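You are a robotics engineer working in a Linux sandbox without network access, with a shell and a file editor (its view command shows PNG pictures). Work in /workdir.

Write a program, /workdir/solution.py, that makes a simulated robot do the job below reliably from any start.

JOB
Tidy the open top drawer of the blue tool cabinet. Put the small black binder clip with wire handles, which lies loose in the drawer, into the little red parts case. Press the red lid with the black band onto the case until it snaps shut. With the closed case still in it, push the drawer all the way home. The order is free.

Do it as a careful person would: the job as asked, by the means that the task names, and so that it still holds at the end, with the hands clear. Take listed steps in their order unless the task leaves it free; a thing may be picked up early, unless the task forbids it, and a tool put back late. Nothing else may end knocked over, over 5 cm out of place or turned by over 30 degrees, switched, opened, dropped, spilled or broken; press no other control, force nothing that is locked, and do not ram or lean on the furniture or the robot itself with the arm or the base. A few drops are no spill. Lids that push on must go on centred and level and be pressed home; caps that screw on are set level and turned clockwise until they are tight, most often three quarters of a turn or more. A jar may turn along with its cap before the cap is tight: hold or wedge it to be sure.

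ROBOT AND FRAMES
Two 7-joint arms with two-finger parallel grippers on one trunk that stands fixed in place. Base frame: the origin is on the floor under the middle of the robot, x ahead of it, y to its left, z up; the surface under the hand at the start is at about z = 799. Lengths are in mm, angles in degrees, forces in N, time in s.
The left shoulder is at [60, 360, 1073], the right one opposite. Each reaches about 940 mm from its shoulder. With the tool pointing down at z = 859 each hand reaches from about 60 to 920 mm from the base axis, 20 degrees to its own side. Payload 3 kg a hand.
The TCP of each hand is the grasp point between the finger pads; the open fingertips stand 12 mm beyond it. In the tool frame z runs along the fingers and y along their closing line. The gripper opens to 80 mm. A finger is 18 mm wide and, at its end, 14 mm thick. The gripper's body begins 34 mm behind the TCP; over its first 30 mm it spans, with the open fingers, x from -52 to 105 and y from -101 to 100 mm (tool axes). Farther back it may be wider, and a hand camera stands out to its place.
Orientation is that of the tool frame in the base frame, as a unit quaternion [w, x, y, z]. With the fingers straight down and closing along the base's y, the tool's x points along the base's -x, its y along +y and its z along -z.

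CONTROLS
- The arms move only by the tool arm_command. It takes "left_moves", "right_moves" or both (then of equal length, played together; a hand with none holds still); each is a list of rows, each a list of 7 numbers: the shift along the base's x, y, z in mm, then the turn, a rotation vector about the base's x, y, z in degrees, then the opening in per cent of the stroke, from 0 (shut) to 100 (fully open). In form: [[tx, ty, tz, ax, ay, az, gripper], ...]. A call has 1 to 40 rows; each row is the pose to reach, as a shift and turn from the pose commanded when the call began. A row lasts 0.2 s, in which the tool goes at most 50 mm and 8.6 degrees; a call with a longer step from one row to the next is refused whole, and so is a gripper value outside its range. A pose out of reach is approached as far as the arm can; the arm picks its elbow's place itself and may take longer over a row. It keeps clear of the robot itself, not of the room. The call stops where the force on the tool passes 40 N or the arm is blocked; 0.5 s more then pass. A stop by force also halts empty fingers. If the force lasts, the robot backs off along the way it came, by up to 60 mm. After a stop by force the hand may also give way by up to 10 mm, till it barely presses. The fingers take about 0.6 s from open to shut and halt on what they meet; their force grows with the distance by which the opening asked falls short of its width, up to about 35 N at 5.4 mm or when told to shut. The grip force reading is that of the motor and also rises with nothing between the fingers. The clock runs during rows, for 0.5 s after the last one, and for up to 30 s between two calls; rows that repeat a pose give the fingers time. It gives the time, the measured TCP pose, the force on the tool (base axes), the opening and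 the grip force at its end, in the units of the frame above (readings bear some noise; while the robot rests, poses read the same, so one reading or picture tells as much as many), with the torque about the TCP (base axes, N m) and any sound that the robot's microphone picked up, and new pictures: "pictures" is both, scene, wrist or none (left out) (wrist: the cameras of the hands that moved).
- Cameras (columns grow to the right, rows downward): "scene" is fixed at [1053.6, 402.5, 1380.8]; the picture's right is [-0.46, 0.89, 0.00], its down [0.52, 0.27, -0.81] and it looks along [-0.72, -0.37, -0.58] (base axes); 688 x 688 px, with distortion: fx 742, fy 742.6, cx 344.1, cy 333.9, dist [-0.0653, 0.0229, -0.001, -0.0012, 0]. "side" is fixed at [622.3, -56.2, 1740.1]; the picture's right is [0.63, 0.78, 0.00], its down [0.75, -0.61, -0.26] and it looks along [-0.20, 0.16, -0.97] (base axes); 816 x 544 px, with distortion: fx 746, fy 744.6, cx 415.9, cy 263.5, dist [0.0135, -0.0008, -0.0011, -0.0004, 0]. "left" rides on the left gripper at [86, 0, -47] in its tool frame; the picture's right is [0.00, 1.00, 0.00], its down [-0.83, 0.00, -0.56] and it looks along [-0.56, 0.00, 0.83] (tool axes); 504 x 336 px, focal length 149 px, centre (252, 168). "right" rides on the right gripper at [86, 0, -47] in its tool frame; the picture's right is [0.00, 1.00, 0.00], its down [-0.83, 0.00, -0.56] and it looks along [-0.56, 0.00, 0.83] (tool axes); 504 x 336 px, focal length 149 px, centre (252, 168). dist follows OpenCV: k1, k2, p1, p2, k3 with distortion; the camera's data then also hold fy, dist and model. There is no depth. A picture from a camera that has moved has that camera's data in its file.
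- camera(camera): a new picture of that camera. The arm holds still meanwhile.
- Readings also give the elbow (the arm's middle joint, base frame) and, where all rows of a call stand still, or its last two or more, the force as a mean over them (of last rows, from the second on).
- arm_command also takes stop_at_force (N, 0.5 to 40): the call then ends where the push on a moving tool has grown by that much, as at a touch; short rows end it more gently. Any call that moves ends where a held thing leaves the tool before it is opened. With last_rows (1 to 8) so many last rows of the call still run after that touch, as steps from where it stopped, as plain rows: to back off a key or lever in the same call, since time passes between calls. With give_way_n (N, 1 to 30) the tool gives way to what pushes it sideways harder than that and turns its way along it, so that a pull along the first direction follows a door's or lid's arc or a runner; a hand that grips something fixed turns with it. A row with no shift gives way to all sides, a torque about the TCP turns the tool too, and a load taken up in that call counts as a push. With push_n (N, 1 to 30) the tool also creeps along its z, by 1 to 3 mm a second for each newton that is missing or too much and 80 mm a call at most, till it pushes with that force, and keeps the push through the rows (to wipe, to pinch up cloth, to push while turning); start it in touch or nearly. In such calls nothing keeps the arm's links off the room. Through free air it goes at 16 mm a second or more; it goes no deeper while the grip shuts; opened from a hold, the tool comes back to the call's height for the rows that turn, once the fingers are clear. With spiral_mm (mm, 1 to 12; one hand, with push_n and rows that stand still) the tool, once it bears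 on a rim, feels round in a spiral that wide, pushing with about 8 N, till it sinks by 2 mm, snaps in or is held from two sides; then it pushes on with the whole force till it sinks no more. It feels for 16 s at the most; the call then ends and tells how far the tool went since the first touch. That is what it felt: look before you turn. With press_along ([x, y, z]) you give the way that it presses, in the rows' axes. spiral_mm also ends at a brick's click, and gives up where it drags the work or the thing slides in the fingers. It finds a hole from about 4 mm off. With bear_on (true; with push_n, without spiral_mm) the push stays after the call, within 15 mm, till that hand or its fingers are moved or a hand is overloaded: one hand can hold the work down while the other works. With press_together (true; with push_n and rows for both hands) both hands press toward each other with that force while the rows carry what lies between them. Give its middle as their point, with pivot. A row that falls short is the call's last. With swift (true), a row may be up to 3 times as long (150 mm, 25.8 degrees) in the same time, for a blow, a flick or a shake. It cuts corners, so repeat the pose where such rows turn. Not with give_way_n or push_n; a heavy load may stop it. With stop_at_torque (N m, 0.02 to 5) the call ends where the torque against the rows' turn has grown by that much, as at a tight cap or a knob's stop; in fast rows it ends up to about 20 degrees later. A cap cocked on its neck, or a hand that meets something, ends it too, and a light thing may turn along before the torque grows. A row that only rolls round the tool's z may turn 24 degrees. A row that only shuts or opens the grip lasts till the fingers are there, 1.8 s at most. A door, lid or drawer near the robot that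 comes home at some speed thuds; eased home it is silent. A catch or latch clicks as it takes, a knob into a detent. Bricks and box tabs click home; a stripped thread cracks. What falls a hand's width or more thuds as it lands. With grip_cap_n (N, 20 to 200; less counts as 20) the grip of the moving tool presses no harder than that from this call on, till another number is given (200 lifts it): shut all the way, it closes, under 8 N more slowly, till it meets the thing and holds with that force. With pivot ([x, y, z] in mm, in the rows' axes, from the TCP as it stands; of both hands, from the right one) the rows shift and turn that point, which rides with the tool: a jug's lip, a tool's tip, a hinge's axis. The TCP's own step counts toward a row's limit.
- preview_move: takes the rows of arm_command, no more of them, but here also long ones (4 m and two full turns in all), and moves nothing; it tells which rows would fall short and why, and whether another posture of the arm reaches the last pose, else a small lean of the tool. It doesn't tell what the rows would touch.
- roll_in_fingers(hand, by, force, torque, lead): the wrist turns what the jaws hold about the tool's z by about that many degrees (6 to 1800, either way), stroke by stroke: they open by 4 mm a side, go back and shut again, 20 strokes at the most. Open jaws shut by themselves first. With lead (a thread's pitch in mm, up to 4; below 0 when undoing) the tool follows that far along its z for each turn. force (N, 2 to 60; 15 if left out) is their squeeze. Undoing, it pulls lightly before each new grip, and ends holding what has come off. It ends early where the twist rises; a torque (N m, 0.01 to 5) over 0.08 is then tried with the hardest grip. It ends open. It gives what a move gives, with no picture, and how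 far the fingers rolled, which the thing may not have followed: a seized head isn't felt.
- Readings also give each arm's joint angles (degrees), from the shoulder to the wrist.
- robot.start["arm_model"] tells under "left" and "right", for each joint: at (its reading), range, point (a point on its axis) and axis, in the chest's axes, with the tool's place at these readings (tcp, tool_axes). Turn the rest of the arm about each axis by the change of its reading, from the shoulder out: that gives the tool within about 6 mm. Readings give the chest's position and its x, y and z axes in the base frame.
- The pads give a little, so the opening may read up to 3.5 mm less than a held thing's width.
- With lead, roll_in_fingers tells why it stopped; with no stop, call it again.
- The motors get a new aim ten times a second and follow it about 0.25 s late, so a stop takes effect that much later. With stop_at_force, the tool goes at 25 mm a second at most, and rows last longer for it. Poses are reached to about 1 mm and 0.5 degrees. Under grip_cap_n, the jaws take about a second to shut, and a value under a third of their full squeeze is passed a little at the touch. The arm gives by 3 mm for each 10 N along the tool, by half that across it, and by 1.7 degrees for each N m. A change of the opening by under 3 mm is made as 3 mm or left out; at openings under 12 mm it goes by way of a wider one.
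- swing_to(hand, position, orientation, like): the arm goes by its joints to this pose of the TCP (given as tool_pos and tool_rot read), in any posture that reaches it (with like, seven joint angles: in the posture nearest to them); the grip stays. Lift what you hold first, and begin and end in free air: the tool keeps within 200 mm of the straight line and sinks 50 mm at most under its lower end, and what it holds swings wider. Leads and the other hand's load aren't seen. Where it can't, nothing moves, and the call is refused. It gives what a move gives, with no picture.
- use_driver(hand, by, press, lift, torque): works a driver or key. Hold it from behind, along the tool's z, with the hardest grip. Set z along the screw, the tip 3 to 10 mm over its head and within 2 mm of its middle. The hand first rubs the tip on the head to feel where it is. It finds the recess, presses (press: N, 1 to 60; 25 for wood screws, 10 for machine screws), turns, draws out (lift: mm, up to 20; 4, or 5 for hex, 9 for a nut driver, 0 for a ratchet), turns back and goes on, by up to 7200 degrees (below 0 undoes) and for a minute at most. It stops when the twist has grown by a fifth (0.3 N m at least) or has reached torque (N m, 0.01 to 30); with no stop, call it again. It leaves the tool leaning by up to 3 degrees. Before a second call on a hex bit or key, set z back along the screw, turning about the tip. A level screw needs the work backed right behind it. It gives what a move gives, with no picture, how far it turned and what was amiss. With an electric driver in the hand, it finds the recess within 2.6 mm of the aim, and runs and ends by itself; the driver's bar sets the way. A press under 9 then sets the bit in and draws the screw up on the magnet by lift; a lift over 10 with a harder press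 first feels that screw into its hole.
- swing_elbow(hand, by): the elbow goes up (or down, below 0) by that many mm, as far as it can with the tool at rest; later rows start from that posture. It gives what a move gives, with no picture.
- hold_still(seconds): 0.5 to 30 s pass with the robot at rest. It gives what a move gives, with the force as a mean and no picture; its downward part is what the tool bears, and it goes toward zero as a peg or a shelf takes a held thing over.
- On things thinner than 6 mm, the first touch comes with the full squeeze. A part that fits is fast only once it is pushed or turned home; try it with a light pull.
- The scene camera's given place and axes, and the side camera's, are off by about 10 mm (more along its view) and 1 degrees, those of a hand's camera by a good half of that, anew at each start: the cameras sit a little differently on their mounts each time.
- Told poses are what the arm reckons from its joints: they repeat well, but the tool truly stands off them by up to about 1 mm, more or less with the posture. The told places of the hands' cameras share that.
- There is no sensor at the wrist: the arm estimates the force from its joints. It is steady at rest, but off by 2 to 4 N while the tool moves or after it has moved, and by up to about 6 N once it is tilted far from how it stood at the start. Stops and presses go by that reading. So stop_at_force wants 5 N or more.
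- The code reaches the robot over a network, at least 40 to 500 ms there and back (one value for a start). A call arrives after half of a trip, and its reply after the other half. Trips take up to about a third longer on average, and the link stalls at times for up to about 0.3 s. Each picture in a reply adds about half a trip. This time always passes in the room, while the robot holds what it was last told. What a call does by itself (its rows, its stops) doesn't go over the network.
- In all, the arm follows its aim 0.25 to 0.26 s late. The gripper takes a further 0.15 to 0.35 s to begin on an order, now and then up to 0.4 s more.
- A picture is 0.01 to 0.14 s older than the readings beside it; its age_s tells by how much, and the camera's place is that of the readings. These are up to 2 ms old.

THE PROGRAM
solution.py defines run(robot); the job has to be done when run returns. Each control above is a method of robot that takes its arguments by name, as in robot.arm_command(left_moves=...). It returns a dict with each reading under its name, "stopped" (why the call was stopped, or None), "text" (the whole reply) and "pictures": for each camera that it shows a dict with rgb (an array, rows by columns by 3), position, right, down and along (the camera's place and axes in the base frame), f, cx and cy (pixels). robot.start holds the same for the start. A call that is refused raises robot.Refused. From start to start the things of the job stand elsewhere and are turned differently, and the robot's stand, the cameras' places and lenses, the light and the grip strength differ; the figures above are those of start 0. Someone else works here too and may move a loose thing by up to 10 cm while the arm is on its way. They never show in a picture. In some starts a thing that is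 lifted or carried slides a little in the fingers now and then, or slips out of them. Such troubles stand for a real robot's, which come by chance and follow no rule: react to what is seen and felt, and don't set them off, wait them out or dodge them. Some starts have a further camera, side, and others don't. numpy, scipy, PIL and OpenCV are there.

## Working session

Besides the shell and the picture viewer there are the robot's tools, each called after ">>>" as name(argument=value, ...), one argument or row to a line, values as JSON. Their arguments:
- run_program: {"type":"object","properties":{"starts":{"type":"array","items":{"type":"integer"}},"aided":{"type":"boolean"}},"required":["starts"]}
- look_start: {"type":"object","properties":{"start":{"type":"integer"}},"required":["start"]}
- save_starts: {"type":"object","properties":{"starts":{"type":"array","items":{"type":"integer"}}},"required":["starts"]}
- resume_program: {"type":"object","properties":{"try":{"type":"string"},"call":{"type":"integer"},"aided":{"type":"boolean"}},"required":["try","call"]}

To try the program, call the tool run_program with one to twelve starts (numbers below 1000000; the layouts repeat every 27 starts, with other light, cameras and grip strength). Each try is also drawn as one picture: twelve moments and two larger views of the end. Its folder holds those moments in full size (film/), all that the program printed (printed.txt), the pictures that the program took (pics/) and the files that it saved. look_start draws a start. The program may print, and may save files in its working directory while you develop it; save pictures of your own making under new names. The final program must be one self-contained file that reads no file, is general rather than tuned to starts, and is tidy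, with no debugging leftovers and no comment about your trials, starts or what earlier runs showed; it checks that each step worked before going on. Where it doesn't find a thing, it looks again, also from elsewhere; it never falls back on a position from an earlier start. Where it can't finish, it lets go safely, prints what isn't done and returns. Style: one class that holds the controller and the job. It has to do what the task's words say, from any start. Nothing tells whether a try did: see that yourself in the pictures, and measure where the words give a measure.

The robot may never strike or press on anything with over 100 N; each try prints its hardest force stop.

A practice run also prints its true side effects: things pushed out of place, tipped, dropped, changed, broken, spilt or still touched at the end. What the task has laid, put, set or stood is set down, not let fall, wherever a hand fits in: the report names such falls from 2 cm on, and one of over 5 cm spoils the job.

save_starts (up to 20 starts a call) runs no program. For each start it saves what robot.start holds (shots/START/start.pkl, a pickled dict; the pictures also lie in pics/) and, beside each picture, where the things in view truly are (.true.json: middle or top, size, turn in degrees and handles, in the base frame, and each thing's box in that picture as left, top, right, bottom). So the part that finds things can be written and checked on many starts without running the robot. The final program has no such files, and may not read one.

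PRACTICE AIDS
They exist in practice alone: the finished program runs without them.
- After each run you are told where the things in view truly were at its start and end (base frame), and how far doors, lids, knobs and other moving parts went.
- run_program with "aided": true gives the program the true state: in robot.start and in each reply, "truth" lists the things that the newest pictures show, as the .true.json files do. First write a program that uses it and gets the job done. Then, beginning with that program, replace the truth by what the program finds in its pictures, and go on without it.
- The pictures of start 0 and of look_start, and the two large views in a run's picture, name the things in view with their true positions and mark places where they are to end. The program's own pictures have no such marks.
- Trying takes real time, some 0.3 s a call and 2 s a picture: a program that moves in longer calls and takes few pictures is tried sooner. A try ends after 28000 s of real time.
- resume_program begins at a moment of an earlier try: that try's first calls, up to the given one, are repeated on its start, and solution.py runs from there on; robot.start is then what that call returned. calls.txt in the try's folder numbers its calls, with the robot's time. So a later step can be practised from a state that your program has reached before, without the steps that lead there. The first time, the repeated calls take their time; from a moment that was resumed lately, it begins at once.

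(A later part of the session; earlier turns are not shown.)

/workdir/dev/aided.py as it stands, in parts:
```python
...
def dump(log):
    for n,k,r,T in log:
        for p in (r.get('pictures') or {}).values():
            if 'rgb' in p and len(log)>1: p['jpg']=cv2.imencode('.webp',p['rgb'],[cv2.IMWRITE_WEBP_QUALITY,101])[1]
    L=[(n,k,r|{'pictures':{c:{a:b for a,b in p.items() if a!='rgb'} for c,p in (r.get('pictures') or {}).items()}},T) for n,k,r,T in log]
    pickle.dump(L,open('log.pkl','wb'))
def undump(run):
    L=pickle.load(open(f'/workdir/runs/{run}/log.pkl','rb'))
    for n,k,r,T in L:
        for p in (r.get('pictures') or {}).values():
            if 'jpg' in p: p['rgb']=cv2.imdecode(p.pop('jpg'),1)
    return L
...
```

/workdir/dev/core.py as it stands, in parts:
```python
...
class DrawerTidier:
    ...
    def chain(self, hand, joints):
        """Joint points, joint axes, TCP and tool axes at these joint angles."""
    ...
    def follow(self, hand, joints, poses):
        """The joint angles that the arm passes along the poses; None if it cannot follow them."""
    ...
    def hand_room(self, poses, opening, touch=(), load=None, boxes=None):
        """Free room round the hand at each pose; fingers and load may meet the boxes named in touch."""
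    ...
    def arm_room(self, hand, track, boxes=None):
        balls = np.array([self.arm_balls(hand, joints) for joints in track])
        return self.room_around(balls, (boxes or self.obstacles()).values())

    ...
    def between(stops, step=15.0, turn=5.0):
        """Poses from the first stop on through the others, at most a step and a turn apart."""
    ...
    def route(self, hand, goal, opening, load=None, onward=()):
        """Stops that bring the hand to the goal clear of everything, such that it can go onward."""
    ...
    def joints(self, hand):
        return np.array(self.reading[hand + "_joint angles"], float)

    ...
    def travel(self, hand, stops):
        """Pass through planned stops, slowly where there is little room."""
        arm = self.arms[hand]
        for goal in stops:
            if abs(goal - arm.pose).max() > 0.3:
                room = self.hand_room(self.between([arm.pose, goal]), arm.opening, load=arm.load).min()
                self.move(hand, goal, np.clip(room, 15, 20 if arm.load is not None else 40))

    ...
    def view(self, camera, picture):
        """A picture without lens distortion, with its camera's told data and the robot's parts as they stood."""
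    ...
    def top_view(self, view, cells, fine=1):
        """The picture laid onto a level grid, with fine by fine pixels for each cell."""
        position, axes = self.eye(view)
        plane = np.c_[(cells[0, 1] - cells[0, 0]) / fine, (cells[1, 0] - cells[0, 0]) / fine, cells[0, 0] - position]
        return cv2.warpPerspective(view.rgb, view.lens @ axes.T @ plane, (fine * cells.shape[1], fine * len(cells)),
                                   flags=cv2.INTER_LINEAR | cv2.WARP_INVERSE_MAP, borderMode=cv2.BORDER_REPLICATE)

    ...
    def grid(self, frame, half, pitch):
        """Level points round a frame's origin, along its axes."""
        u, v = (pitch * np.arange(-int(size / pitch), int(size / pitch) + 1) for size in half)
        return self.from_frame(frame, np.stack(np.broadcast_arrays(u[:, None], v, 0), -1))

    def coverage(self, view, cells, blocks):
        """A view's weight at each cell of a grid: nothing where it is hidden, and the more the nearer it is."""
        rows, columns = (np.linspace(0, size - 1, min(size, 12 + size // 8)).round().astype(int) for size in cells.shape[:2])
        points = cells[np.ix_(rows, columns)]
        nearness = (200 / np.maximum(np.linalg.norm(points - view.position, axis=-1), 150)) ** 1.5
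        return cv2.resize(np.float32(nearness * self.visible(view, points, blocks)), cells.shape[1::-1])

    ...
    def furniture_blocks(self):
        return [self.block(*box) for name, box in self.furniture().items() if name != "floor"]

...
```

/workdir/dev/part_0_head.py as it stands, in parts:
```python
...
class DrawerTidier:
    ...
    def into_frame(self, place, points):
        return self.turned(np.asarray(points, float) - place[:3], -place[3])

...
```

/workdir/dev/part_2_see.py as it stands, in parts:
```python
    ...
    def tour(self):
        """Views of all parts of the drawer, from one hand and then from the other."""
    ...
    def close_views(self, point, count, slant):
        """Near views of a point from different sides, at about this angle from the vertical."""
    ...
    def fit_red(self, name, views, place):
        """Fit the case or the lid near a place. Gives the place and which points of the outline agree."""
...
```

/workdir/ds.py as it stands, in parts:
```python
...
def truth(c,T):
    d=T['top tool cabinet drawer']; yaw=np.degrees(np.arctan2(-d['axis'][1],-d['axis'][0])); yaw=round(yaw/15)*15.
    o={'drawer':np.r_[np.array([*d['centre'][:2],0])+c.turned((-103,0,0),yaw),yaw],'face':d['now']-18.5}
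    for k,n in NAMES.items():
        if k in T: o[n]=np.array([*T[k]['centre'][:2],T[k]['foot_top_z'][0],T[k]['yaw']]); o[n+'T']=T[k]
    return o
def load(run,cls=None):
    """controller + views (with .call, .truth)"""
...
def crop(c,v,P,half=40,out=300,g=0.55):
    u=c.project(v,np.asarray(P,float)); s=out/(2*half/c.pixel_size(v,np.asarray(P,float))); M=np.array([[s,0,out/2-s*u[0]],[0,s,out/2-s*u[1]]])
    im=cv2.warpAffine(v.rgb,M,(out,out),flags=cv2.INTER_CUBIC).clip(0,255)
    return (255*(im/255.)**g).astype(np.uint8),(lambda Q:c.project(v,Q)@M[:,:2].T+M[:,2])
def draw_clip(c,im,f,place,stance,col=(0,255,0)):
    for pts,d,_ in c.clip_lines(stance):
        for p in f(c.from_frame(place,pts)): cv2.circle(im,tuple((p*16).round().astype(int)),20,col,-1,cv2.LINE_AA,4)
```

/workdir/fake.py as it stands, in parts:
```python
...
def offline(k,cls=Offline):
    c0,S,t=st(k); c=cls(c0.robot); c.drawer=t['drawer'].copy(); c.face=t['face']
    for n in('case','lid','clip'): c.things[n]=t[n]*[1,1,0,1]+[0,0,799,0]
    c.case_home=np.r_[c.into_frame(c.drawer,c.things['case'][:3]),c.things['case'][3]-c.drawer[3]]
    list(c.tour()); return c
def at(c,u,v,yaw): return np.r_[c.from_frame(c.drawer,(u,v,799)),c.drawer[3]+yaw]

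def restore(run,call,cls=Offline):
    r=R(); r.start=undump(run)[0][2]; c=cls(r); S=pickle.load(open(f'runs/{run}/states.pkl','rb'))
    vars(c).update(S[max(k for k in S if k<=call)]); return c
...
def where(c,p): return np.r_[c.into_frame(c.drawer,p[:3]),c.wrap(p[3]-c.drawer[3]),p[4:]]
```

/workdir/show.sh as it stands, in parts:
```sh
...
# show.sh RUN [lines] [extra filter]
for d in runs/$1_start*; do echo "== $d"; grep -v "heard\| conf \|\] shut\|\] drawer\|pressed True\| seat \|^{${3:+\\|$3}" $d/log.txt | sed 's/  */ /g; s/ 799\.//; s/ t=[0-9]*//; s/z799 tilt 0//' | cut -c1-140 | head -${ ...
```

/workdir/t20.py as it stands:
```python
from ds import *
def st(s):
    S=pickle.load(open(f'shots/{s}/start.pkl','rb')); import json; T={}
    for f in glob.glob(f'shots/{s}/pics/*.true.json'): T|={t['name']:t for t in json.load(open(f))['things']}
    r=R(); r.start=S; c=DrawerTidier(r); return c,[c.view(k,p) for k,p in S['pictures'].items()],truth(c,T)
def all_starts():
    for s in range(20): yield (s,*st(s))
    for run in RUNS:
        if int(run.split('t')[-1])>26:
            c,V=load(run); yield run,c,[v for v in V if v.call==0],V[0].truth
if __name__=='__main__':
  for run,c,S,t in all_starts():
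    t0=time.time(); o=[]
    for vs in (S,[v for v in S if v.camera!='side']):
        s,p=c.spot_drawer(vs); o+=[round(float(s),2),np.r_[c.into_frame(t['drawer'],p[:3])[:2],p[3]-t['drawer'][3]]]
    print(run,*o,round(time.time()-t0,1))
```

```bash
cd /workdir; for d in runs/032_start*; do echo "== $d"; sed -n '/=== DROP/,$p' $d/log.txt | grep -v "heard\| conf \|pick clip" | sed 's/  */ /g; s/ 799\.//; s/ t=[0-9]*//; s/z799 tilt 0//' | cut -c1-120 | head -50; done
```

```text
== runs/032_start30
[78] === DROP lid 25 10 60 55 -> [51.1 4.4] [800.0, 825.0] tilt 9
[82] in case False lying 1.03 [800.0, 825.0]
[92] found clip [127.4 -97.9 -22. ] lying 0.32 0.28 0.23 z799 err [ 0 0 -3] z800 tilt 9
[92] pinch0 clip [127.4 -97.9 -22. ] left [132.6 -80.2 812.5 -92. 0. 0. ] open 40.0 by [17.4 98.5 0. ]
[108] in case False lying 1.03 [799.0, 816.0]
[118] found clip [151.5 -6. -2. ] lying 0.50 0.22 0.19 z799 err [ 1 -1 -1] 
[129] === DROP case 30 34 120 55 -> [-99.2 -43.5] [799.0, 816.0] tilt 0
[134] in case False lying 1.03 [799.0, 816.0]
[145] found clip [167.1 16.8 144. ] lying 0.60 0.27 0.18 z799 err [1 0 3] 
[156] === DROP case 20 40 200 55 -> [-16.1 -51.4] [799.0, 831.0] tilt 90
[160] in case False lying 0.94 [799.0, 831.0]
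[169] found clip [171. 97. 54.] side 0.13 0.37 0.46 z799 err [ -4 -4 107] z799 tilt 90
[169] drag clip [171. 97. 54.] left [164.4 62.3 833. -30. 0. 0. ] open 0.0 by [36.4 50.2 0. ]
[171] DOUBT lid ['0.46', '0.42', '0.41'] err [ -5 -13 0] 
Setback: the lid is no longer where it was
[177] found lid [ 137. -136. 90.5] 0.91 err [0 0 1] 
[177] drag clip [171. 97. 54.] left [ 170. 62.3 834.9 -180. 15. 0. ] open 0.0 by [36.4 50.2 0. ]
[189] in case False side 1.03 [799.0, 831.0]
[200] found clip [ 206.1 136.4 -148. ] standing 0.22 0.33 0.33 z799 err [ 9 6 -164] z799 tilt 90
[200] drag clip [ 206.1 136.4 -148. ] left [189.2 163.5 851. 15. 0. 0. ] open 0.0 by [ 32.9 -52.6 0. ]
[204] DOUBT clip ['0.55', '0.36', '0.56'] err [ 9 6 -164] z799 tilt 90
Setback: the clip is no longer where it was
[208] in case False standing 1.01 [799.0, 831.0]
[218] NOT FOUND clip lying 0.16 0.10 0.08 z799 
[228] found clip [195.5 129.8 104. ] side 0.15 0.34 0.48 z799 err [-1 -1 88] z799 tilt 90
[228] drag clip [195.5 129.8 104. ] left [202.3 164.5 833. -30. 0. 0. ] open 0.0 by [ 15. -60.2 0. ]
[240] in case False side 0.96 [799.0, 831.0]
[251] found clip [219.1 87.2 134. ] side 0.17 0.32 0.46 z799 err [ 1 -2 88] z799 tilt 90
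[251] drag clip [219.1 87.2 134. ] left [233.2 129.4 833. 15. 0. 0. ] open 0.0 by [ -6.5 -61.7 0. ]
[263] in case False side 1.01 [799.0, 831.0]
[272] NOT FOUND clip lying 0.08 z810 
[285] found clip [216.1 36.6 120. ] side 0.17 0.37 0.45 z799 err [ 2 -4 93] z799 tilt 90
[285] drag clip [216.1 36.6 120. ] right [236.8 15. 834.9 30. -15. 0. ] open 0.0 by [-5.4 61.8 0. ]
[298] in case False side 1.03 [799.0, 831.0]
[309] found clip [210.8 81.2 140. ] side 0.15 0.32 0.48 z799 err [ 4 -2 93] z799 tilt 90
[309] drag clip [210.8 81.2 140. ] left [220.4 124.7 833. -30. 0. 0. ] open 0.0 by [ -0. -62. 0.]
[321] in case False side 1.03 [799.0, 831.0]
[332] found clip [199.3 29.4 146. ] side 0.09 0.32 0.46 z799 err [ 1 -1 86] z799 tilt 90
[332] drag clip [199.3 29.4 146. ] left [181.2 59.7 833. -15. 0. 0. ] open 0.0 by [ 51.4 -34.7 0. ]
STUCK
== runs/032_start33
[49] === DROP lid 0 0 20 55 -> [ 37.3 -66.7] [797.0, 851.0] tilt 97
[53] in case False lying 1.02 [797.0, 851.0]
[69] found clip [ 196.2 -118.7 -34. ] standing 0.27 0.37 0.23 z799 err [ 2 -6 178] z797 tilt 97
[69] drag clip [ 196.2 -118.7 -34. ] right [ 183.7 -143.8 852.9 15. -15. 0. ] open 0.0 by [34.7 51.4 0. ]
[81] in case False standing 1.01 [786.0, 816.0]
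[97] found clip [218.9 -81.4 -34. ] lying 0.40 0.27 0.16 z799 err [ 0 1 178] z786 tilt 166
[108] === DROP lid 10 25 0 55 -> [ -9.4 -96.3] [786.0, 816.0] tilt 166
[112] in case False lying 1.00 [786.0, 816.0]
[125] found clip [ 228.6 -160.6 -104. ] lying 0.31 0.21 0.16 z799 err [ 1 0 -180] z786 tilt 166
no drop plan
[137] === DROP case 0 36 90 55 -> [31.1 42.4] [799.0, 816.0] tilt 0
[141] in case False lying 0.94 [799.0, 816.0]
[155] found clip [58.9 42.1 58. ] lying 0.48 0.22 0.09 z799 err [1 1 0] 
[155] drag clip [58.9 42.1 58. ] left [116. 35.7 822. -90. 0. 0. ] open 80.0 by [ 76.6 -64.3 0. ]
[160] DOUBT case ['0.09', '0.28', '0.27'] err [-58 -40 0] 
Setback: the case is no longer where it was
[165] found case [172.7 65.3 170. ] 0.89 err [-1 0 0] 
[176] === DROP case 52 0 90 55 -> [15.6 5.7] [801.0, 855.0] tilt 97
[180] in case False lying 0.96 [801.0, 855.0]
[183] NOT FOUND clip lying ['0.25', '0.13', '0.02'] 
[196] NOT FOUND clip side 0.09 0.08 0.09 z799 
[198] NOT FOUND clip side ['0.09', '0.14', '0.05'] 
[200] NOT FOUND clip side ['0.05', '0.13', '0.04'] 
[202] NOT FOUND clip side ['0.04', '0.13', '0.03'] 
[204] NOT FOUND clip side ['0.03', '0.05', '0.02'] 
[208] NOT FOUND clip side ['0.02', '0.13', '0.05'] 
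[210] NOT FOUND clip side ['0.05', '0.13', '0.07'] 
[212] NOT FOUND clip side ['0.07', '0.13', '0.08'] 
Setback: the right hand fell short of its goal
Setback: no clear way to park the right hand
Setback: no clear way to park the right hand
[213] in case False side None [801.0, 855.0]
[225] NOT FOUND clip lying 0.07 z810 
[228] NOT FOUND clip lying 0.00 0.00 0.00 z799 
[241] NOT FOUND clip lying 0.11 0.09 0.09 z799 
[250] NOT FOUND clip lying 0.13 0.12 0.12 z799 
[262] NOT FOUND clip side 0.10 0.10 0.13 z799 
[277] NOT FOUND clip standing 0.11 0.13 0.11 z799 
[292] NOT FOUND clip lying 0.12 0.09 0.09 z799 
[305] NOT FOUND clip side 0.17 0.11 0.20 z799 
[308] NOT FOUND clip side ['0.20', '0.13', '0.09'] 
[311] NOT FOUND clip side ['0.09', '0.13', '0.06'] 
Setback: the right hand fell short of its goal
[318] in case True standing 0.20 0.38 0.22 z802 [801.0, 855.0]
[320] DOUBT clip ['0.22', '0.22', '0.52'] err [ 1 0 176] z801 tilt 97
Setback: the clip is no longer where it was
[324] SWEEP 1 None
[330] SWEEP -1 None
[334] in case True standing 0.17 0.26 0.15 z802 [801.0, 855.0]
[336] DOUBT clip ['0.15', '0.18', '0.47'] err [-1 1 6] z801 tilt 97
== runs/032_start39
[81] === DROP case 45 25 45 55 -> [-60.9 -58.9] [786.0, 816.0] tilt 166
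[85] in case False lying 1.03 [786.0, 816.0]
[99] found clip [158.5 -38. -76. ] lying 0.56 0.21 0.15 z799 err [ 0 0 180] z786 tilt 166
[110] === DROP case 0 30 0 55 -> [5.2 4.7] [801.0, 855.0] tilt 97
[119] in case True standing 0.16 0.35 0.19 z802 [801.0, 855.0]
[121] DOUBT clip ['0.19', '0.26', '0.52'] err [-2 -2 0] z801 tilt 97
Setback: the clip is no longer where it was
[125] SWEEP 1 None
[129] SWEEP -1 None
[133] in case True standing 0.12 0.38 0.22 z802 [801.0, 855.0]
[135] DOUBT clip ['0.22', '0.32', '0.50'] err [-1 -6 0] z801 tilt 97
Setback: the clip is no longer where it was
[139] SWEEP 1 None
[143] SWEEP -1 None
[147] in case True standing 0.23 0.32 0.14 z802 [801.0, 855.0]
[149] DOUBT clip ['0.14', '0.30', '0.51'] err [ 0 -6 -178] z801 tilt 97
Setback: the clip is no longer where it was
[153] SWEEP 1 None
[157] SWEEP -1 None
[161] in case True standing 0.17 0.35 0.15 z802 [801.0, 855.0]
[163] DOUBT clip ['0.15', '0.31', '0.49'] err [ 0 -5 4] z801 tilt 97
Setback: the clip is no longer where it was
[167] SWEEP 1 None
[171] SWEEP -1 None
[175] in case True standing 0.24 0.45 0.19 z802 [801.0, 855.0]
[182] set down [164.4 87.6 852. -52.5 0. 0. ]
[191] in case False standing 1.00 [797.0, 851.0]
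[204] found clip [ 163.5 88.3 -148. ] standing 0.21 0.44 0.30 z799 err [-1 -1 1] z797 tilt 97
[204] drag clip [ 163.5 88.3 -148. ] right [138.5 57.6 852.9 120. -15. 0. ] open 80.0 by [-43.6 28.3 0. ]
[206] DOUBT clip ['0.30', '0.17', '0.31'] err [-1 -1 1] z797 tilt 97
Setback: the clip is no longer where it was
[214] in case False standing 1.03 [797.0, 851.0]
[224] found clip [ 163.3 86.5 -148. ] standing 0.25 0.45 0.27 z799 err [-2 -2 1] z797 tilt 97
[224] drag clip [ 163.3 86.5 -148. ] left [153.7 70.4 852.9 -60. 15. 0. ] open 0.0 by [16.1 49.5 0. ]
[234] in case False standing 1.02 [797.0, 851.0]
[247] found clip [163.1 88.4 28. ] standing 0.23 0.46 0.26 z799 err [ -1 -1 177] z797 tilt 97
[247] drag clip [163.1 88.4 28. ] right [153.2 70.9 853.6 120. -24. 0. ] open 0.0 by [19.5 48.2 0. ]
[249] DOUBT clip ['0.26', '0.14', '0.37'] err [ -1 -1 177] z797 tilt 97
[251] DOUBT clip ['0.37', '0.11', '0.36'] err [ -1 -1 177] z797 tilt 97
STUCK
== runs/032_start46
[77] === DROP lid 40 0 90 55 -> [ 5.3 -3.5] [808.0, 830.0] tilt 4
[81] in case False lying 0.81 [808.0, 830.0]
[93] found clip [ 134.3 -143.5 -170. ] lying 0.48 z810 err [ 0 1 -3] z808 tilt 4
[107] === DROP lid 10 25 180 55 -> [-26.1 -62.7] [799.0, 816.0] tilt 0
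[111] in case False lying 0.79 [799.0, 816.0]
[126] found clip [ 194.5 -176. -58. ] lying 0.53 0.32 0.20 z799 err [ 0 -1 0] 
[126] pinch0 clip [ 194.5 -176. -58. ] left [ 209.3 -166.8 814.4 -148. 15. 0. ] open 40.0 by [17.4 98.5 0. ]
[145] in case False lying 0.79 [799.0, 816.0]
[155] found clip [211.2 -77.3 -58. ] lying 0.48 0.19 0.19 z799 err [0 1 0] 
 [164] !! stopped in row 8 (left hand): the held thing left the tool; the commanded pose is now the measured one
Setback: the left hand was stopped: stopped in row 8 (left hand): the held thing left the tool; the commanded pose is no
[169] in case False lying 1.03 [797.0, 851.0]
[178] found clip [203.8 20.8 148. ] standing 0.32 0.45 0.22 z799 err [ 4 -1 177] z797 tilt 97
[178] drag clip [203.8 20.8 148. ] left [ 175.8 61.8 853.9 -105. 30. 0. ] open 80.0 by [-32.9 -52.6 0. ]
[190] in case False standing 0.76 [786.0, 816.0]
[203] found clip [181.9 -15.6 154. ] lying 0.56 0.17 0.16 z799 err [ -1 0 -177] z786 tilt 166
[214] === DROP case 55 0 0 55 -> [92. 16.5] [799.0, 816.0] tilt 0
[222] in case False lying 1.02 [799.0, 816.0]
[234] found clip [105.2 91.5 134. ] lying 0.52 0.20 0.14 z799 err [-1 1 0] 
[234] drag clip [105.2 91.5 134. ] left [104.5 90.8 819. -45. 0. 0. ] open 0.0 by [12.2 68.9 0. ]
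[250] in case False lying 1.02 [799.0, 816.0]
[260] found clip [120.4 159.2 134. ] lying 0.54 0.18 0.12 z799 err [ 1 -1 0] 
[271] === DROP case 10 25 90 55 -> [ 66.1 110.4] [799.0, 816.0] tilt 0
[275] in case False lying 1.02 [799.0, 816.0]
[287] found clip [109.9 -6.7 66. ] lying 0.53 0.18 0.19 z799 err [-1 0 -2] 
[298] === DROP case 0 10 0 55 -> [-1.1 -4.2] [801.0, 852.0] tilt 40
[302] in case True standing 0.16 0.34 0.09 z802 [801.0, 852.0]
[304] DOUBT clip ['0.09', '0.23', '0.40'] err [ -10 -14 -173] z801 tilt 40
Setback: the clip is no longer where it was
[308] SWEEP 1 None
[312] SWEEP -1 None
[316] in case False standing 0.79 [803.0, 835.0]
[327] NOT FOUND clip side 0.12 0.08 0.17 z799 
[329] NOT FOUND clip side ['0.17', '0.13', '0.14'] 
[339] NOT FOUND clip lying 0.14 0.13 0.10 z799 
[350] NOT FOUND clip lying 0.11 0.08 0.09 z799 
[352] NOT FOUND clip lying ['0.09', '0.14', '0.12'] 
[354] NOT FOUND clip lying ['0.12', '0.14', '0.11'] 
[369] NOT FOUND clip lying 0.11 0.08 0.09 z799 
[384] NOT FOUND clip lying 0.17 0.09 0.12 z799 
[399] NOT FOUND clip lying 0.16 0.12 0.12 z799 
[413] NOT FOUND clip lying 0.13 0.12 0.11 z799 
[421] OPEN WIDER True 351 370.5
Setback: the clip is nowhere to be seen
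[425] in case False lying 1.03 [803.0, 835.0]
[443] found clip [ 255.2 -327.6 -82. ] lying 0.31 0.29 0.28 z799 err [-271 -322 102] z803 tilt 90
Setback: no hand can get at the clip
Setback: no hand can get at the clip
Setback: no hand can get at the clip
Setback: no hand can get at the clip
```

```bash
cd /workdir; ls -la runs/032_start*/log.pkl; cat > t56.py <<'E'
from fake import *
def views(run,call,calls):
    c=restore(run,call,DrawerTidier); L=undump(run); V=[]
    for i,(n,k,x,T) in enumerate(L[:max(calls)+1]):
        if 'left_tool_pos' in x: c.reading=x
        if i in calls:
            for cn,p in (x.get('pictures') or {}).items(): v=c.view(cn,p); v.T=T; v.call=i; V.append(v)
    return c,V
if __name__=='__main__':
    rows=[]
    for run,call,calls,what in (('032_start30',240,range(244,252),'clip'),('032_start33',176,range(177,181),'case'),('032_start46',304,range(313,317),'case'),('032_start46',298,range(299,303),'case')):
        c,V=views(run,call,calls); V=[v for v in V if v.camera in c.HANDS][-3:]; t=truth(c,V[-1].T); print(run,[v.call for v in V],{k:v for k,v in t['clipT'].items() if k!='box'})
        for v in V[-3 if what=='clip' else -2:]:
            im,f=crop(c,v,t[what][:3]*[1,1,0]+[0,0,820],50 if what=='clip' else 65,300)
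            if what=='clip' and v is V[-1]: draw_clip(c,im,f,at(c,219.1,87.2,134.),'side')
            rows.append(im)
    cv2.imwrite('viz/a.png',np.vstack([np.hstack(rows[i:i+3]) for i in (0,3,6)])[...,::-1])
E
python3 t56.py
```

```text
-rw-r--r-- 1 agent agent 27624066 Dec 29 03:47 runs/032_start30/log.pkl
-rw-r--r-- 1 agent agent 28544347 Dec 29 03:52 runs/032_start33/log.pkl
-rw-r--r-- 1 agent agent 18180743 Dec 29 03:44 runs/032_start39/log.pkl
-rw-r--r-- 1 agent agent 31034700 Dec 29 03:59 runs/032_start46/log.pkl
032_start30 [245, 248, 251] {'name': 'binder clip', 'centre': [617.0, 140.0, 815.0], 'size': [32.0, 53.0, 17.0], 'yaw': 46.0, 'tilt': 90, 'foot_top_z': [799.0, 831.0]}
032_start33 [178, 180] {'name': 'binder clip', 'centre': [525.0, 118.0, 828.0], 'size': [32.0, 53.0, 17.0], 'yaw': 110.0, 'tilt': 97, 'foot_top_z': [801.0, 855.0]}
032_start46 [314, 316] {'name': 'binder clip', 'centre': [715.0, -20.0, 819.0], 'size': [32.0, 53.0, 17.0], 'yaw': 122.0, 'tilt': 90, 'foot_top_z': [803.0, 835.0]}
032_start46 [300, 302] {'name': 'binder clip', 'centre': [701.0, -7.0, 826.0], 'size': [32.0, 53.0, 17.0], 'yaw': -58.0, 'tilt': 40, 'foot_top_z': [801.0, 852.0]}
```

View /workdir/viz/a.png

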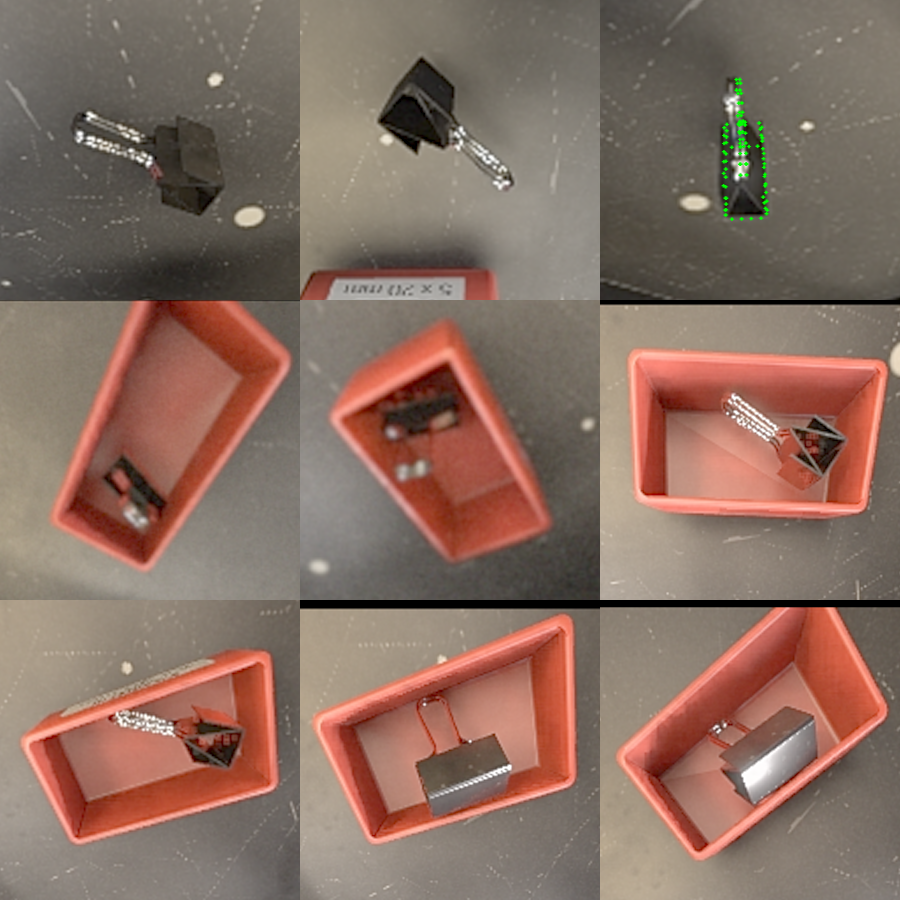

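```bash
cd /workdir; cat > t57.py <<'E'
from fake import *
import re,os
out=[]
for d in sorted(glob.glob('runs/0[23]*')):
    run=d[5:]
    if run<'020' or not os.path.exists(d+'/log.pkl') or not os.path.exists(d+'/states.pkl') or run[:3] in('023','024','026'): continue
    txt=open(d+'/log.txt').read(); ends=[int(m) for m in re.findall(r'\[(\d+) t=\d+\] in case',txt)]
    ends2=[int(m) for m in re.findall(r'\[(\d+) t=\d+\] found case',txt)][:1]
    try: L=undump(run); S=pickle.load(open(d+'/states.pkl','rb'))
    except Exception: continue
    if len(S)<2: continue
    r=R(); r.start=L[0][2]; c=DrawerTidier(r); vars(c).update(S[sorted(S)[1]]); V={}
    for i,(n,k,x,T) in enumerate(L):
        if 'left_tool_pos' in x: c.reading=x
        if n=='camera' and k['camera'] in c.HANDS and any(e-7<=i<=e for e in ends+ends2):
            v=c.view(k['camera'],x['pictures'][k['camera']]); v.T=T; V[i]=v
    for e in ends+ends2:
        if e not in V: continue
        vs=[V[i] for i in sorted(V) if e-7<=i<=e][-2 if e in ends else -1:]
        t=truth(c,vs[-1].T); case=t['case']*[1,1,0,1]+[0,0,799,0]; c.things={}; c.drawer=t['drawer']; c.face=t['face']
        case=c.fit_red('case',vs[-1:],case)[0]; loc=c.into_frame(case,t['clip'][:3]); inside=abs(loc[0])<45 and abs(loc[1])<25
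        cells=c.grid(case+(0,0,40,0),(38,18),1.0); res=[]
        for v in vs:
            rgb=cv2.GaussianBlur(c.top_view(v,cells),(0,0),1); q=(rgb[...,0]-rgb[...,1])/(rgb[...,0]+20); ok=c.coverage(v,cells,c.furniture_blocks())>0
            res.append([int(((q<th)&ok).sum()) for th in (0.1,0.15,0.2)]+[round(float(q[ok].min()),2) if ok.any() else 9,round(float(ok.mean()),2)])
        out.append((run,e,inside,t['clipT']['tilt'],res))
pickle.dump(out,open('o57.pkl','wb'))
for ins in (0,1):
    A=np.array([np.array(o[4]).max(0)[:3].tolist()+[np.array(o[4])[:,3].min()] for o in out if o[2]==ins]); print('inside',ins,len(A)); print(np.percentile(A,[0,5,50,95,100],axis=0)*[1,1,1,100])
for o in out:
    m=np.array(o[4]).max(0)
    if (o[2] and m[1]<300) or (not o[2] and m[2]>0): print(o)
E
python3 t57.py
```

```text
inside 0 62
[[ 0.   0.   0.  31. ]
 [ 0.   0.   0.  32.1]
 [ 0.   0.   0.  37.5]
 [ 0.   0.   0.  44. ]
 [ 0.   0.   0.  47. ]]
inside 1 39
[[  0.   62.  117.    0. ]
 [ 23.9  85.5 147.2   0. ]
 [ 63.  267.  340.    3. ]
 [268.6 377.2 450.3   7.1]
 [292.  393.  467.   11. ]]
('022_start16', 80, True, 0, [[0, 248, 286, 0.1, 1.0], [24, 267, 352, 0.07, 1.0]])
('022_start37', 63, True, 0, [[0, 240, 340, 0.11, 1.0], [0, 4, 103, 0.15, 1.0]])
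('025_start29', 67, True, 0, [[40, 299, 350, 0.01, 1.0], [0, 117, 162, 0.11, 1.0]])
('025_start39', 84, True, 0, [[47, 271, 356, 0.06, 1.0], [0, 158, 217, 0.11, 1.0]])
('025_start46', 79, True, 0, [[52, 224, 272, 0.07, 1.0], [8, 271, 322, 0.09, 1.0]])
('029_start33', 32, True, 0, [[122, 299, 348, 0.08, 1.0]])
('030_start39', 172, True, 97, [[47, 78, 122, 0.03, 1.0], [31, 91, 152, 0.06, 1.0]])
('030_start39', 184, True, 97, [[56, 92, 126, 0.03, 1.0], [73, 137, 188, 0.01, 1.0]])
('030_start39', 196, True, 97, [[46, 82, 126, 0.03, 1.0], [67, 118, 169, 0.02, 1.0]])
('030_start39', 208, True, 97, [[51, 145, 208, 0.06, 1.0], [53, 131, 198, 0.01, 1.0]])
('030_start39', 220, True, 97, [[35, 110, 164, 0.07, 1.0], [46, 104, 163, 0.02, 1.0]])
('030_start39', 232, True, 97, [[47, 155, 229, 0.06, 1.0], [25, 95, 164, 0.03, 1.0]])
('030_start39', 244, True, 97, [[58, 94, 149, 0.04, 1.0], [45, 100, 200, 0.01, 1.0]])
('030_start39', 256, True, 97, [[63, 164, 231, 0.04, 1.0], [6, 89, 153, 0.09, 1.0]])
('032_start33', 180, True, 97, [[26, 72, 114, 0.06, 0.99], [2, 44, 117, 0.1, 1.0]])
('032_start33', 318, True, 97, [[89, 180, 231, 0.04, 1.0], [52, 86, 130, 0.04, 1.0]])
('032_start33', 334, True, 97, [[38, 80, 108, 0.05, 1.0], [42, 97, 171, 0.07, 1.0]])
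('032_start39', 119, True, 97, [[28, 85, 148, 0.05, 1.0], [34, 87, 137, 0.03, 1.0]])
('032_start39', 133, True, 97, [[77, 144, 208, 0.05, 1.0], [0, 56, 123, 0.1, 1.0]])
('032_start39', 147, True, 97, [[42, 79, 119, 0.05, 1.0], [41, 88, 153, 0.03, 1.0]])
('032_start39', 161, True, 97, [[55, 108, 152, 0.04, 1.0], [61, 118, 158, 0.02, 1.0]])
('032_start39', 175, True, 97, [[92, 145, 207, 0.05, 1.0], [17, 78, 127, 0.06, 1.0]])
('032_start46', 316, True, 90, [[10, 62, 140, 0.07, 1.0], [27, 51, 84, 0.08, 1.0]])
('032_start46', 425, True, 90, [[0, 18, 41, 0.1, 1.0], [59, 116, 152, 0.06, 1.0]])
```

```bash
cd /workdir; cat > t58.py <<'E'
from fake import *
run=sys.argv[1]; L=pickle.load(open(f'runs/{run}/log.pkl','rb')); h=sys.argv[2]
for i in map(int,sys.argv[3:]):
    n,k,r,T=L[i]
    if n=='camera': print(i,'camera'); continue
    print(i,n,{a:(len(b),np.round(b[-1]).tolist()) for a,b in k.items() if a.endswith('moves')},np.array(r[h+'_tool_pos']),np.array(r[h+'_joint angles']))
    print('    ',[l[:260] for l in r['text'].split('\n') if not l.startswith(('left','right','time','chest','truth'))][:3])
print(np.array(L[0][2]['arm_model'][h]['range']).T)
E
python3 t58.py 032_start33 right 205 206 207 209 211 212 213 309 310 311 312 313 314; sed -n '/\[204 /,/\[225 /p' runs/032_start33/log.txt | cut -c1-200
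```

```text
205 arm_command {'left_moves': (24, [-184.0, 287.0, 86.0, 0.0, 0.0, 9.0, 100.0])} [ 270.1 -539.9 1130.1] [ 28.8 -80.9 -41.  149.5 -41.8 104.   58.6]
     []
206 arm_command {'left_moves': (15, [-115.0, 179.0, 54.0, 0.0, 0.0, 6.0, 100.0])} [ 270.2 -540.  1130. ] [ 28.7 -80.9 -41.  149.5 -41.8 104.   58.6]
     []
207 arm_command {'right_moves': (16, [363.0, 494.0, -120.0, 0.0, 6.0, 95.0, 100.0])} [ 633.1  -45.5 1010.6] [ 156.7  -49.5 -107.4   90.3  -47.3   81.5   10.1]
     []
209 arm_command {'right_moves': (12, [78.0, -21.0, -80.0, 0.0, -5.0, -80.0, 100.0])} [711.2 -66.9 929.8] [ 164.   -54.7 -122.1   82.2  -47.7   69.5   82.9]
     []
211 arm_command {'right_moves': (7, [-113.0, 113.0, 0.0, 4.0, 9.0, 20.0, 100.0])} [597.6  45.8 930.1] [163.7 -71.7 -99.2  86.1 -61.   84.   80.8]
     []
212 camera
213 arm_command {'right_moves': (21, [50.0, -49.0, 0.0, 11.0, -7.0, 140.0, 100.0])} [602.   40.5 929.6] [163.6 -82.1 -89.4  84.3 -73.5  94.1  73.1]
     []
309 arm_command {'right_moves': (21, [50.0, -49.0, 0.0, -5.0, 4.0, 140.0, 100.0])} [646.9  -2.8 930.3] [158.5 -71.6 -98.4  88.6 -71.4  82.4 -60.7]
     []
310 arm_command {'right_moves': (3, [0.0, 0.0, 0.0, -12.0, -9.0, -0.0, 100.0])} [647.   -3.5 930.9] [ 163.7  -67.4 -101.6   88.5  -79.4   88.5  -55.9]
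     []
311 camera
312 arm_command {'right_moves': (5, [-78.0, 78.0, 60.0, 14.0, 5.0, -30.0, 100.0])} [627.   16.4 946.9] [163.8 -75.4 -92.1  87.4 -83.2  96.4 -46.6]
     []
313 arm_command {'right_moves': (24, [-297.0, -466.0, 183.0, 9.0, -14.0, -166.0, 100.0])} [ 329.9 -450.4 1130.5] [ 54.4 -82.2 -42.5 148.  -43.9 105.9  82.9]
     []
314 arm_command {'left_moves': (10, [179.0, -346.0, 0.0, 0.0, 0.0, 0.0, 100.0])} [ 329.3 -450.1 1130.6] [ 54.4 -82.2 -42.4 148.1 -43.8 106.   82.8]
     []
[[-164.  -99. -164.    6. -164.  -33. -209.]
 [ 164.   99.  164.  174.  164.  179.  119.]]
[204 t=424] NOT FOUND clip  side ['0.03', '0.05', '0.02'] 
[208 t=440] NOT FOUND clip  side ['0.02', '0.13', '0.05'] 
[210 t=446] NOT FOUND clip  side ['0.05', '0.13', '0.07'] 
[212 t=451] NOT FOUND clip  side ['0.07', '0.13', '0.08'] 
Setback: the right hand fell short of its goal
Setback: no clear way to park the right hand
Setback: no clear way to park the right hand
[213 t=456] in case False side None [801.0, 855.0]
[225 t=494] NOT FOUND clip  lying 0.07 z810 
```

```bash
cd /workdir; python3 - <<'E'
import pickle
L=pickle.load(open('runs/032_start33/log.pkl','rb'))
for i in (209,213,312):
    print(i,[l[:400] for l in L[i][2]['text'].split('\n') if not l.startswith(('left_','chest','truth','right_c','right_f','right_g'))])
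# how far do shoulder joints wander in ordinary runs?
import glob,numpy as np
for d in sorted(glob.glob('runs/02[25]_*/log.pkl')+glob.glob('runs/03*/log.pkl')):
    try: L=pickle.load(open(d,'rb'))
    except Exception: continue
    o=[]
    for h in('left','right'):
        J=np.array([r[h+'_joint angles'] for n,k,r,T in L if h+'_joint angles' in r]); E=np.array([r[h+'_elbow'] for n,k,r,T in L if h+'_elbow' in r])
        o+=[abs(J[:,[0,2]]).max(0).round().astype(int).tolist(),int(E[:,2].min())]
    print(d[5:16],len(L),o,end=' | ')
E
```

```text
209 ['time: 445.9', 'right_tool_pos: [711.2, -66.9, 929.8]', 'right_tool_rot: [0.001, 0.302, 0.953, -0.001]', 'right_joint angles: [164.0, -54.7, -122.1, 82.2, -47.7, 69.5, 82.9]', 'right_elbow: [350.9, -371.0, 1220.0]', "right joints allow a turn about the tool's z of: [30.0, -300.0]"]
213 ['time: 456.4', 'right_tool_pos: [602.0, 40.5, 929.6]', 'right_tool_rot: [-0.079, 0.041, 0.996, 0.003]', 'right_joint angles: [163.6, -82.1, -89.4, 84.3, -73.5, 94.1, 73.1]', 'right_elbow: [382.9, -369.1, 1117.9]', 'right hand out of reach, approached as far as the arm can: row 2 (row 2: joint 1 at its end (1 is at the shoulder); short by 0.0 mm and 3.0 degrees)', "right joints allow a turn about the tool's z of: [40.0, -280.0]"]
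312 ['time: 730.3', 'right_tool_pos: [627.0, 16.4, 946.9]', 'right_tool_rot: [0.051, 0.849, -0.52, 0.081]', 'right_joint angles: [163.8, -75.4, -92.1, 87.4, -83.2, 96.4, -46.6]', 'right_elbow: [376.9, -366.0, 1150.0]', 'right hand out of reach, approached as far as the arm can: row 2 (row 2: joint 1 at its end (1 is at the shoulder); short by 18.0 mm and 4.0 degrees)', "right joints allow a turn about the tool's z of: [160.0, -160.0]"]
022_start13 138 [[52, 40], 1234, [39, 39], 1233] | 022_start14 92 [[31, 29], 1159, [32, 32], 1310] | 022_start16 143 [[80, 40], 1179, [36, 36], 1306] | 022_start18 111 [[64, 27], 1273, [70, 23], 1289] | 022_start19 132 [[91, 63], 1172, [50, 32], 1268] | 022_start37 98 [[72, 30], 1267, [46, 30], 1276] | 025_start27 127 [[97, 122], 1225, [66, 40], 1106] | 025_start29 116 [[61, 22], 1288, [103, 135], 1258] | 025_start30 123 [[160, 120], 1170, [55, 34], 1268] | 025_start31 129 [[101, 49], 1248, [30, 59], 1280] | 025_start33 92 [[32, 48], 1234, [108, 70], 1224] | 025_start35 142 [[84, 45], 1207, [38, 35], 1226] | 025_start39 122 [[97, 128], 1177, [59, 36], 1220] | 025_start44 138 [[86, 56], 1232, [26, 61], 1245] | 025_start46 116 [[84, 53], 1178, [76, 44], 1164] | 025_start61 77 [[149, 145], 1219, [38, 19], 1230] | 030_start30 233 [[81, 53], 1174, [52, 34], 1293] | 030_start33 269 [[156, 115], 1175, [162, 127], 1159] | 030_start39 257 [[64, 29], 1248, [60, 36], 1220] | 030_start46 244 [[150, 153], 1154, [157, 116], 1166] | 032_start30 341 [[98, 77], 1245, [51, 36], 1230] | 032_start33 371 [[81, 78], 1130, [164, 124], 1110] | 032_start39 254 [[150, 140], 1123, [62, 40], 1199] | 032_start46 444 [[153, 152], 1135, [149, 139], 1151] | 
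```

```bash
cd /workdir; cat t53.py; python3 - <<'E'
import pickle,numpy as np
np.set_printoptions(precision=0,suppress=True,linewidth=200)
for run,h in (('025_start30','left'),('025_start27','left'),('025_start29','right')):
    L=pickle.load(open(f'runs/{run}/log.pkl','rb')); last=None; print(run)
    for i,(n,k,r,T) in enumerate(L):
        if h+'_moves' in k:
            j=np.array(r[h+'_joint angles'])
            if last is None or abs(j-last)[[0,2]].max()>25: print('  ',i,np.array(r[h+'_tool_pos']),j,int(r[h+'_elbow'][2])); last=j
E
```

```text
from fake import *
fails=n=0
for k in map(int,sys.argv[1:]):
    c=offline(k); rng=np.random.default_rng(k)
    for i in range(45):
        p=at(c,rng.uniform(40,280),rng.uniform(-250,250),0)
        try:
            V=c.close_views(p[:3],1,rng.choice([8,33])); n+=1
            if not V: print('no view',where(c,p))
        except RuntimeError as e:
            fails+=1; h='left' if 'left' in str(e) else 'right'; print(k,i,e,c.joints(h).round(),where(c,c.arms[h].pose).round())
print(fails,n)
025_start30
   2 [ 559.  181. 1010.] [  8.   3.  11. 123.   1.  58.  19.] 1384
   12 [ 270.  540. 1130.] [-25. -54. -11. 154.  -9.  80. -20.] 1321
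   31 [427. 124. 990.] [  49.   -9.  -20.  141.   10.   56. -129.] 1397
   56 [459.  -5. 900.] [  34.   18.    6.  120.   10.   54. -147.] 1347
   60 [ 278.  518. 1122.] [  9. -67. -32. 154. -29.  89.   4.] 1260
   67 [450.  52. 970.] [ 130.  -24.  -92.  132.  -20.   53. -103.] 1361
   69 [460. -10. 880.] [ 159.  -42. -115.  121.  -38.   54. -109.] 1287
   87 [ 270.  540. 1129.] [ 32. -83. -41. 149. -43. 106.  21.] 1172
025_start27
   2 [ 660.  160. 1010.] [ 11.  21.   9.  99.  -6.  66. -23.] 1340
   12 [ 270.  540. 1129.] [-31. -54.  -7. 154.  -6.  80. -24.] 1326
   27 [610. 184. 953.] [  18.   13.   -1.  120.    0.   47. -139.] 1362
   33 [ 311.  491. 1109.] [-33. -53.   4. 157.   5.  75. -50.] 1329
   69 [ 562.  279. 1010.] [-28.  -3.  36. 131.   3.  52. -18.] 1391
   117 [373. 263. 920.] [-37. -43.  64. 164.  52.  50. -64.] 1329
   122 [503. 134. 921.] [-68. -18. 100. 145.  68.  22. -70.] 1368
   124 [641.  -5. 920.] [-96. -46. 122. 107.  70.  40. -56.] 1263
025_start29
   1 [ 270. -540. 1129.] [-23. -55. -13. 154. -11.  80.  21.] 1319
   13 [ 503. -228. 1009.] [  8. -10.   9. 140.   2.  50.  15.] 1398
   28 [ 270. -540. 1130.] [-38. -53.  -2. 154.  -2.  79.  12.] 1327
   50 [ 360. -204.  960.] [ -1. -16.  27. 150.  10.  66.  -0.] 1396
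   105 [228. -21. 971.] [ 17. -41.  61. 162.  24.  35.  54.] 1338
   111 [411. -20. 921.] [-44. -19.  95. 149.   5.  15.  48.] 1370
   112 [568. -20. 920.] [-94. -26. 131. 126.  16.  19.  28.] 1331
```

```bash
cd /workdir; cat > t59.py <<'E'
from fake import *
run='032_start33'; L=undump(run); S=pickle.load(open(f'runs/{run}/states.pkl','rb')); print(sorted(S))
c=restore(run,213); h='right'; j=c.joints(h); print(j,where(c,c.arms[h].pose),c.arms[h].pose,c.hand_room([c.arms[h].pose],80),c.arm_room(h,[j]))
side=-1
for (x,y,z),turn in product(((270,540,1130),(330,450,1130)),(0,-60,60)):
    goal=np.array([x,side*y,z,side*30-20+turn,0,0.]); P=c.between([c.arms[h].pose,goal]); n=0
    while n<len(P) and c.follow(h,j,P[:n+1]) is not None: n+=1
    print(goal,n,len(P),c.follow(h,j,P[:n])[-1] if n else '',c.hand_room(P,80).min())
E
python3 t59.py
```

```text
[0, 49, 77, 108, 137, 160, 176, 213, 312, 320, 336]
[163.6 -82.1 -89.4  84.3 -73.5  94.1  73.1] [155.7 -46.8 929.6 -49.8   9.1  -0. ] [602.   40.5 929.6  -4.7   9.1  -0. ] [50.3] [114.]
[ 270. -540. 1130.  -50.    0.    0.] 30 47 [ 86.5 -90.6 -57.4 148.3 -58.3 106.8  93.6] 21.46562754535319
[ 270. -540. 1130. -110.    0.    0.] 15 47 [121.9 -80.1 -76.8 128.1 -68.2  92.  110.4] 20.477456289616622
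[ 270. -540. 1130.   10.    0.    0.] 27 47 [ 96.8 -90.  -60.9 144.6 -62.1 108.2  62.3] 22.5659942488147
[ 330. -450. 1130.  -50.    0.    0.] 32 40 [ 84.7 -90.4 -52.1 146.3 -55.3 110.   98.5] 27.28785267810425
[ 330. -450. 1130. -110.    0.    0.] 12 40 [130.  -79.1 -79.2 120.8 -69.2  91.5 108.9] 25.88829912672238
[ 330. -450. 1130.   10.    0.    0.] 28 40 [ 96.9 -90.2 -57.2 142.9 -60.5 110.7  59.7] 28.808211279914243
```

```bash
cd /workdir; cat > t60.py <<'E'
from fake import *
V=sys.argv[1]
class O(Offline):
    clamps=0; flips=0
    def up(s,hand):
        j=s.joints(hand); lo,hi=s.arms[hand].range.T+[[5],[-5]]
        for _ in range(200):
            P,A,tcp,_=s.chain(hand,j); n=np.linalg.svd(np.r_[np.cross(A,(tcp-P)/1000).T,A.T])[2][-1]
            z=[s.chain(hand,j+d*n)[0][3][2] for d in(1,-1)]; k=j+(1 if z[0]>z[1] else -1)*n
            if max(z)<=P[3][2]+1e-3 or (k<lo).any() or (k>hi).any(): break
            j=k
        j=(s.follow(hand,j,np.array([s.arms[hand].pose]*3)) or [j])[-1]; s.reading=s.reading|{hand+'_joint angles':j}
    def slide(s,hand,goal,*a,**k):
        r=super().slide(hand,goal,*a,**k); j=abs(s.joints(hand)); O.clamps+=max(j[0],j[2])>152; O.flips+=max(j[0],j[2])>110; return r
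    def park(s,hand):
        side=s.SIDE[hand]
        if s.arms[hand].parked: return
        G=((270, 540, 1130), (200, 620, 1130), (330, 450, 1130))
        if 'h' in V: G=G+((300,520,1270),)
        if 'H' in V: G=((300,520,1270),)+G
        for (x, y, z), turn in product(G, (0, -60, 60)):
            goal = np.array([x, side * y, z, side * 30 - 20 + turn, 0, 0], float)
            stops = s.route(hand, goal, s.arms[hand].opening)
            if stops is not None:
                s.travel(hand, stops)
                if 'p' in V: s.up(hand)
                s.arms[hand].parked = True
                return
        raise RuntimeError(f"no clear way to park the {hand} hand")
    def approach(s,plan):
        super().approach(plan); j=s.joints(plan.hand)
        if 'a' in V and j[1]<-15 and 20<abs(j[2])<90 and s.arm_room(plan.hand,[j])[0]>60: s.up(plan.hand)
fails=n=nov=0
for k in (0,3,6,12,19):
    c=offline(k,O); rng=np.random.default_rng(k)
    for i in range(36):
        p=at(c,rng.uniform(40,280),rng.uniform(-250,250),0)
        try:
            if i%12==11: list(c.tour())
            W=c.close_views(p[:3],1,rng.choice([8,33])); n+=1; nov+=not W
        except RuntimeError as e: fails+=1
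print(V,'fails',fails,'of',n,'noview',nov,'at stop',O.clamps,'flipped',O.flips)
E
(for v in 0 p pa; do timeout 560 python3 t60.py $v; done > o60a.txt 2>&1 &) ; for v in h H hp; do timeout 190 python3 t60.py $v; done; cat o60a.txt
```

```text
h fails 1 of 179 noview 0 at stop 39 flipped 105
H fails 1 of 179 noview 0 at stop 25 flipped 97
hp fails 0 of 180 noview 0 at stop 44 flipped 95
0 fails 12 of 168 noview 0 at stop 36 flipped 93
p fails 0 of 180 noview 0 at stop 44 flipped 95
```

```bash
cd /workdir; sleep 45; cat o60a.txt
```

```text
0 fails 12 of 168 noview 0 at stop 36 flipped 93
p fails 0 of 180 noview 0 at stop 44 flipped 95
pa fails 0 of 180 noview 0 at stop 45 flipped 95
```

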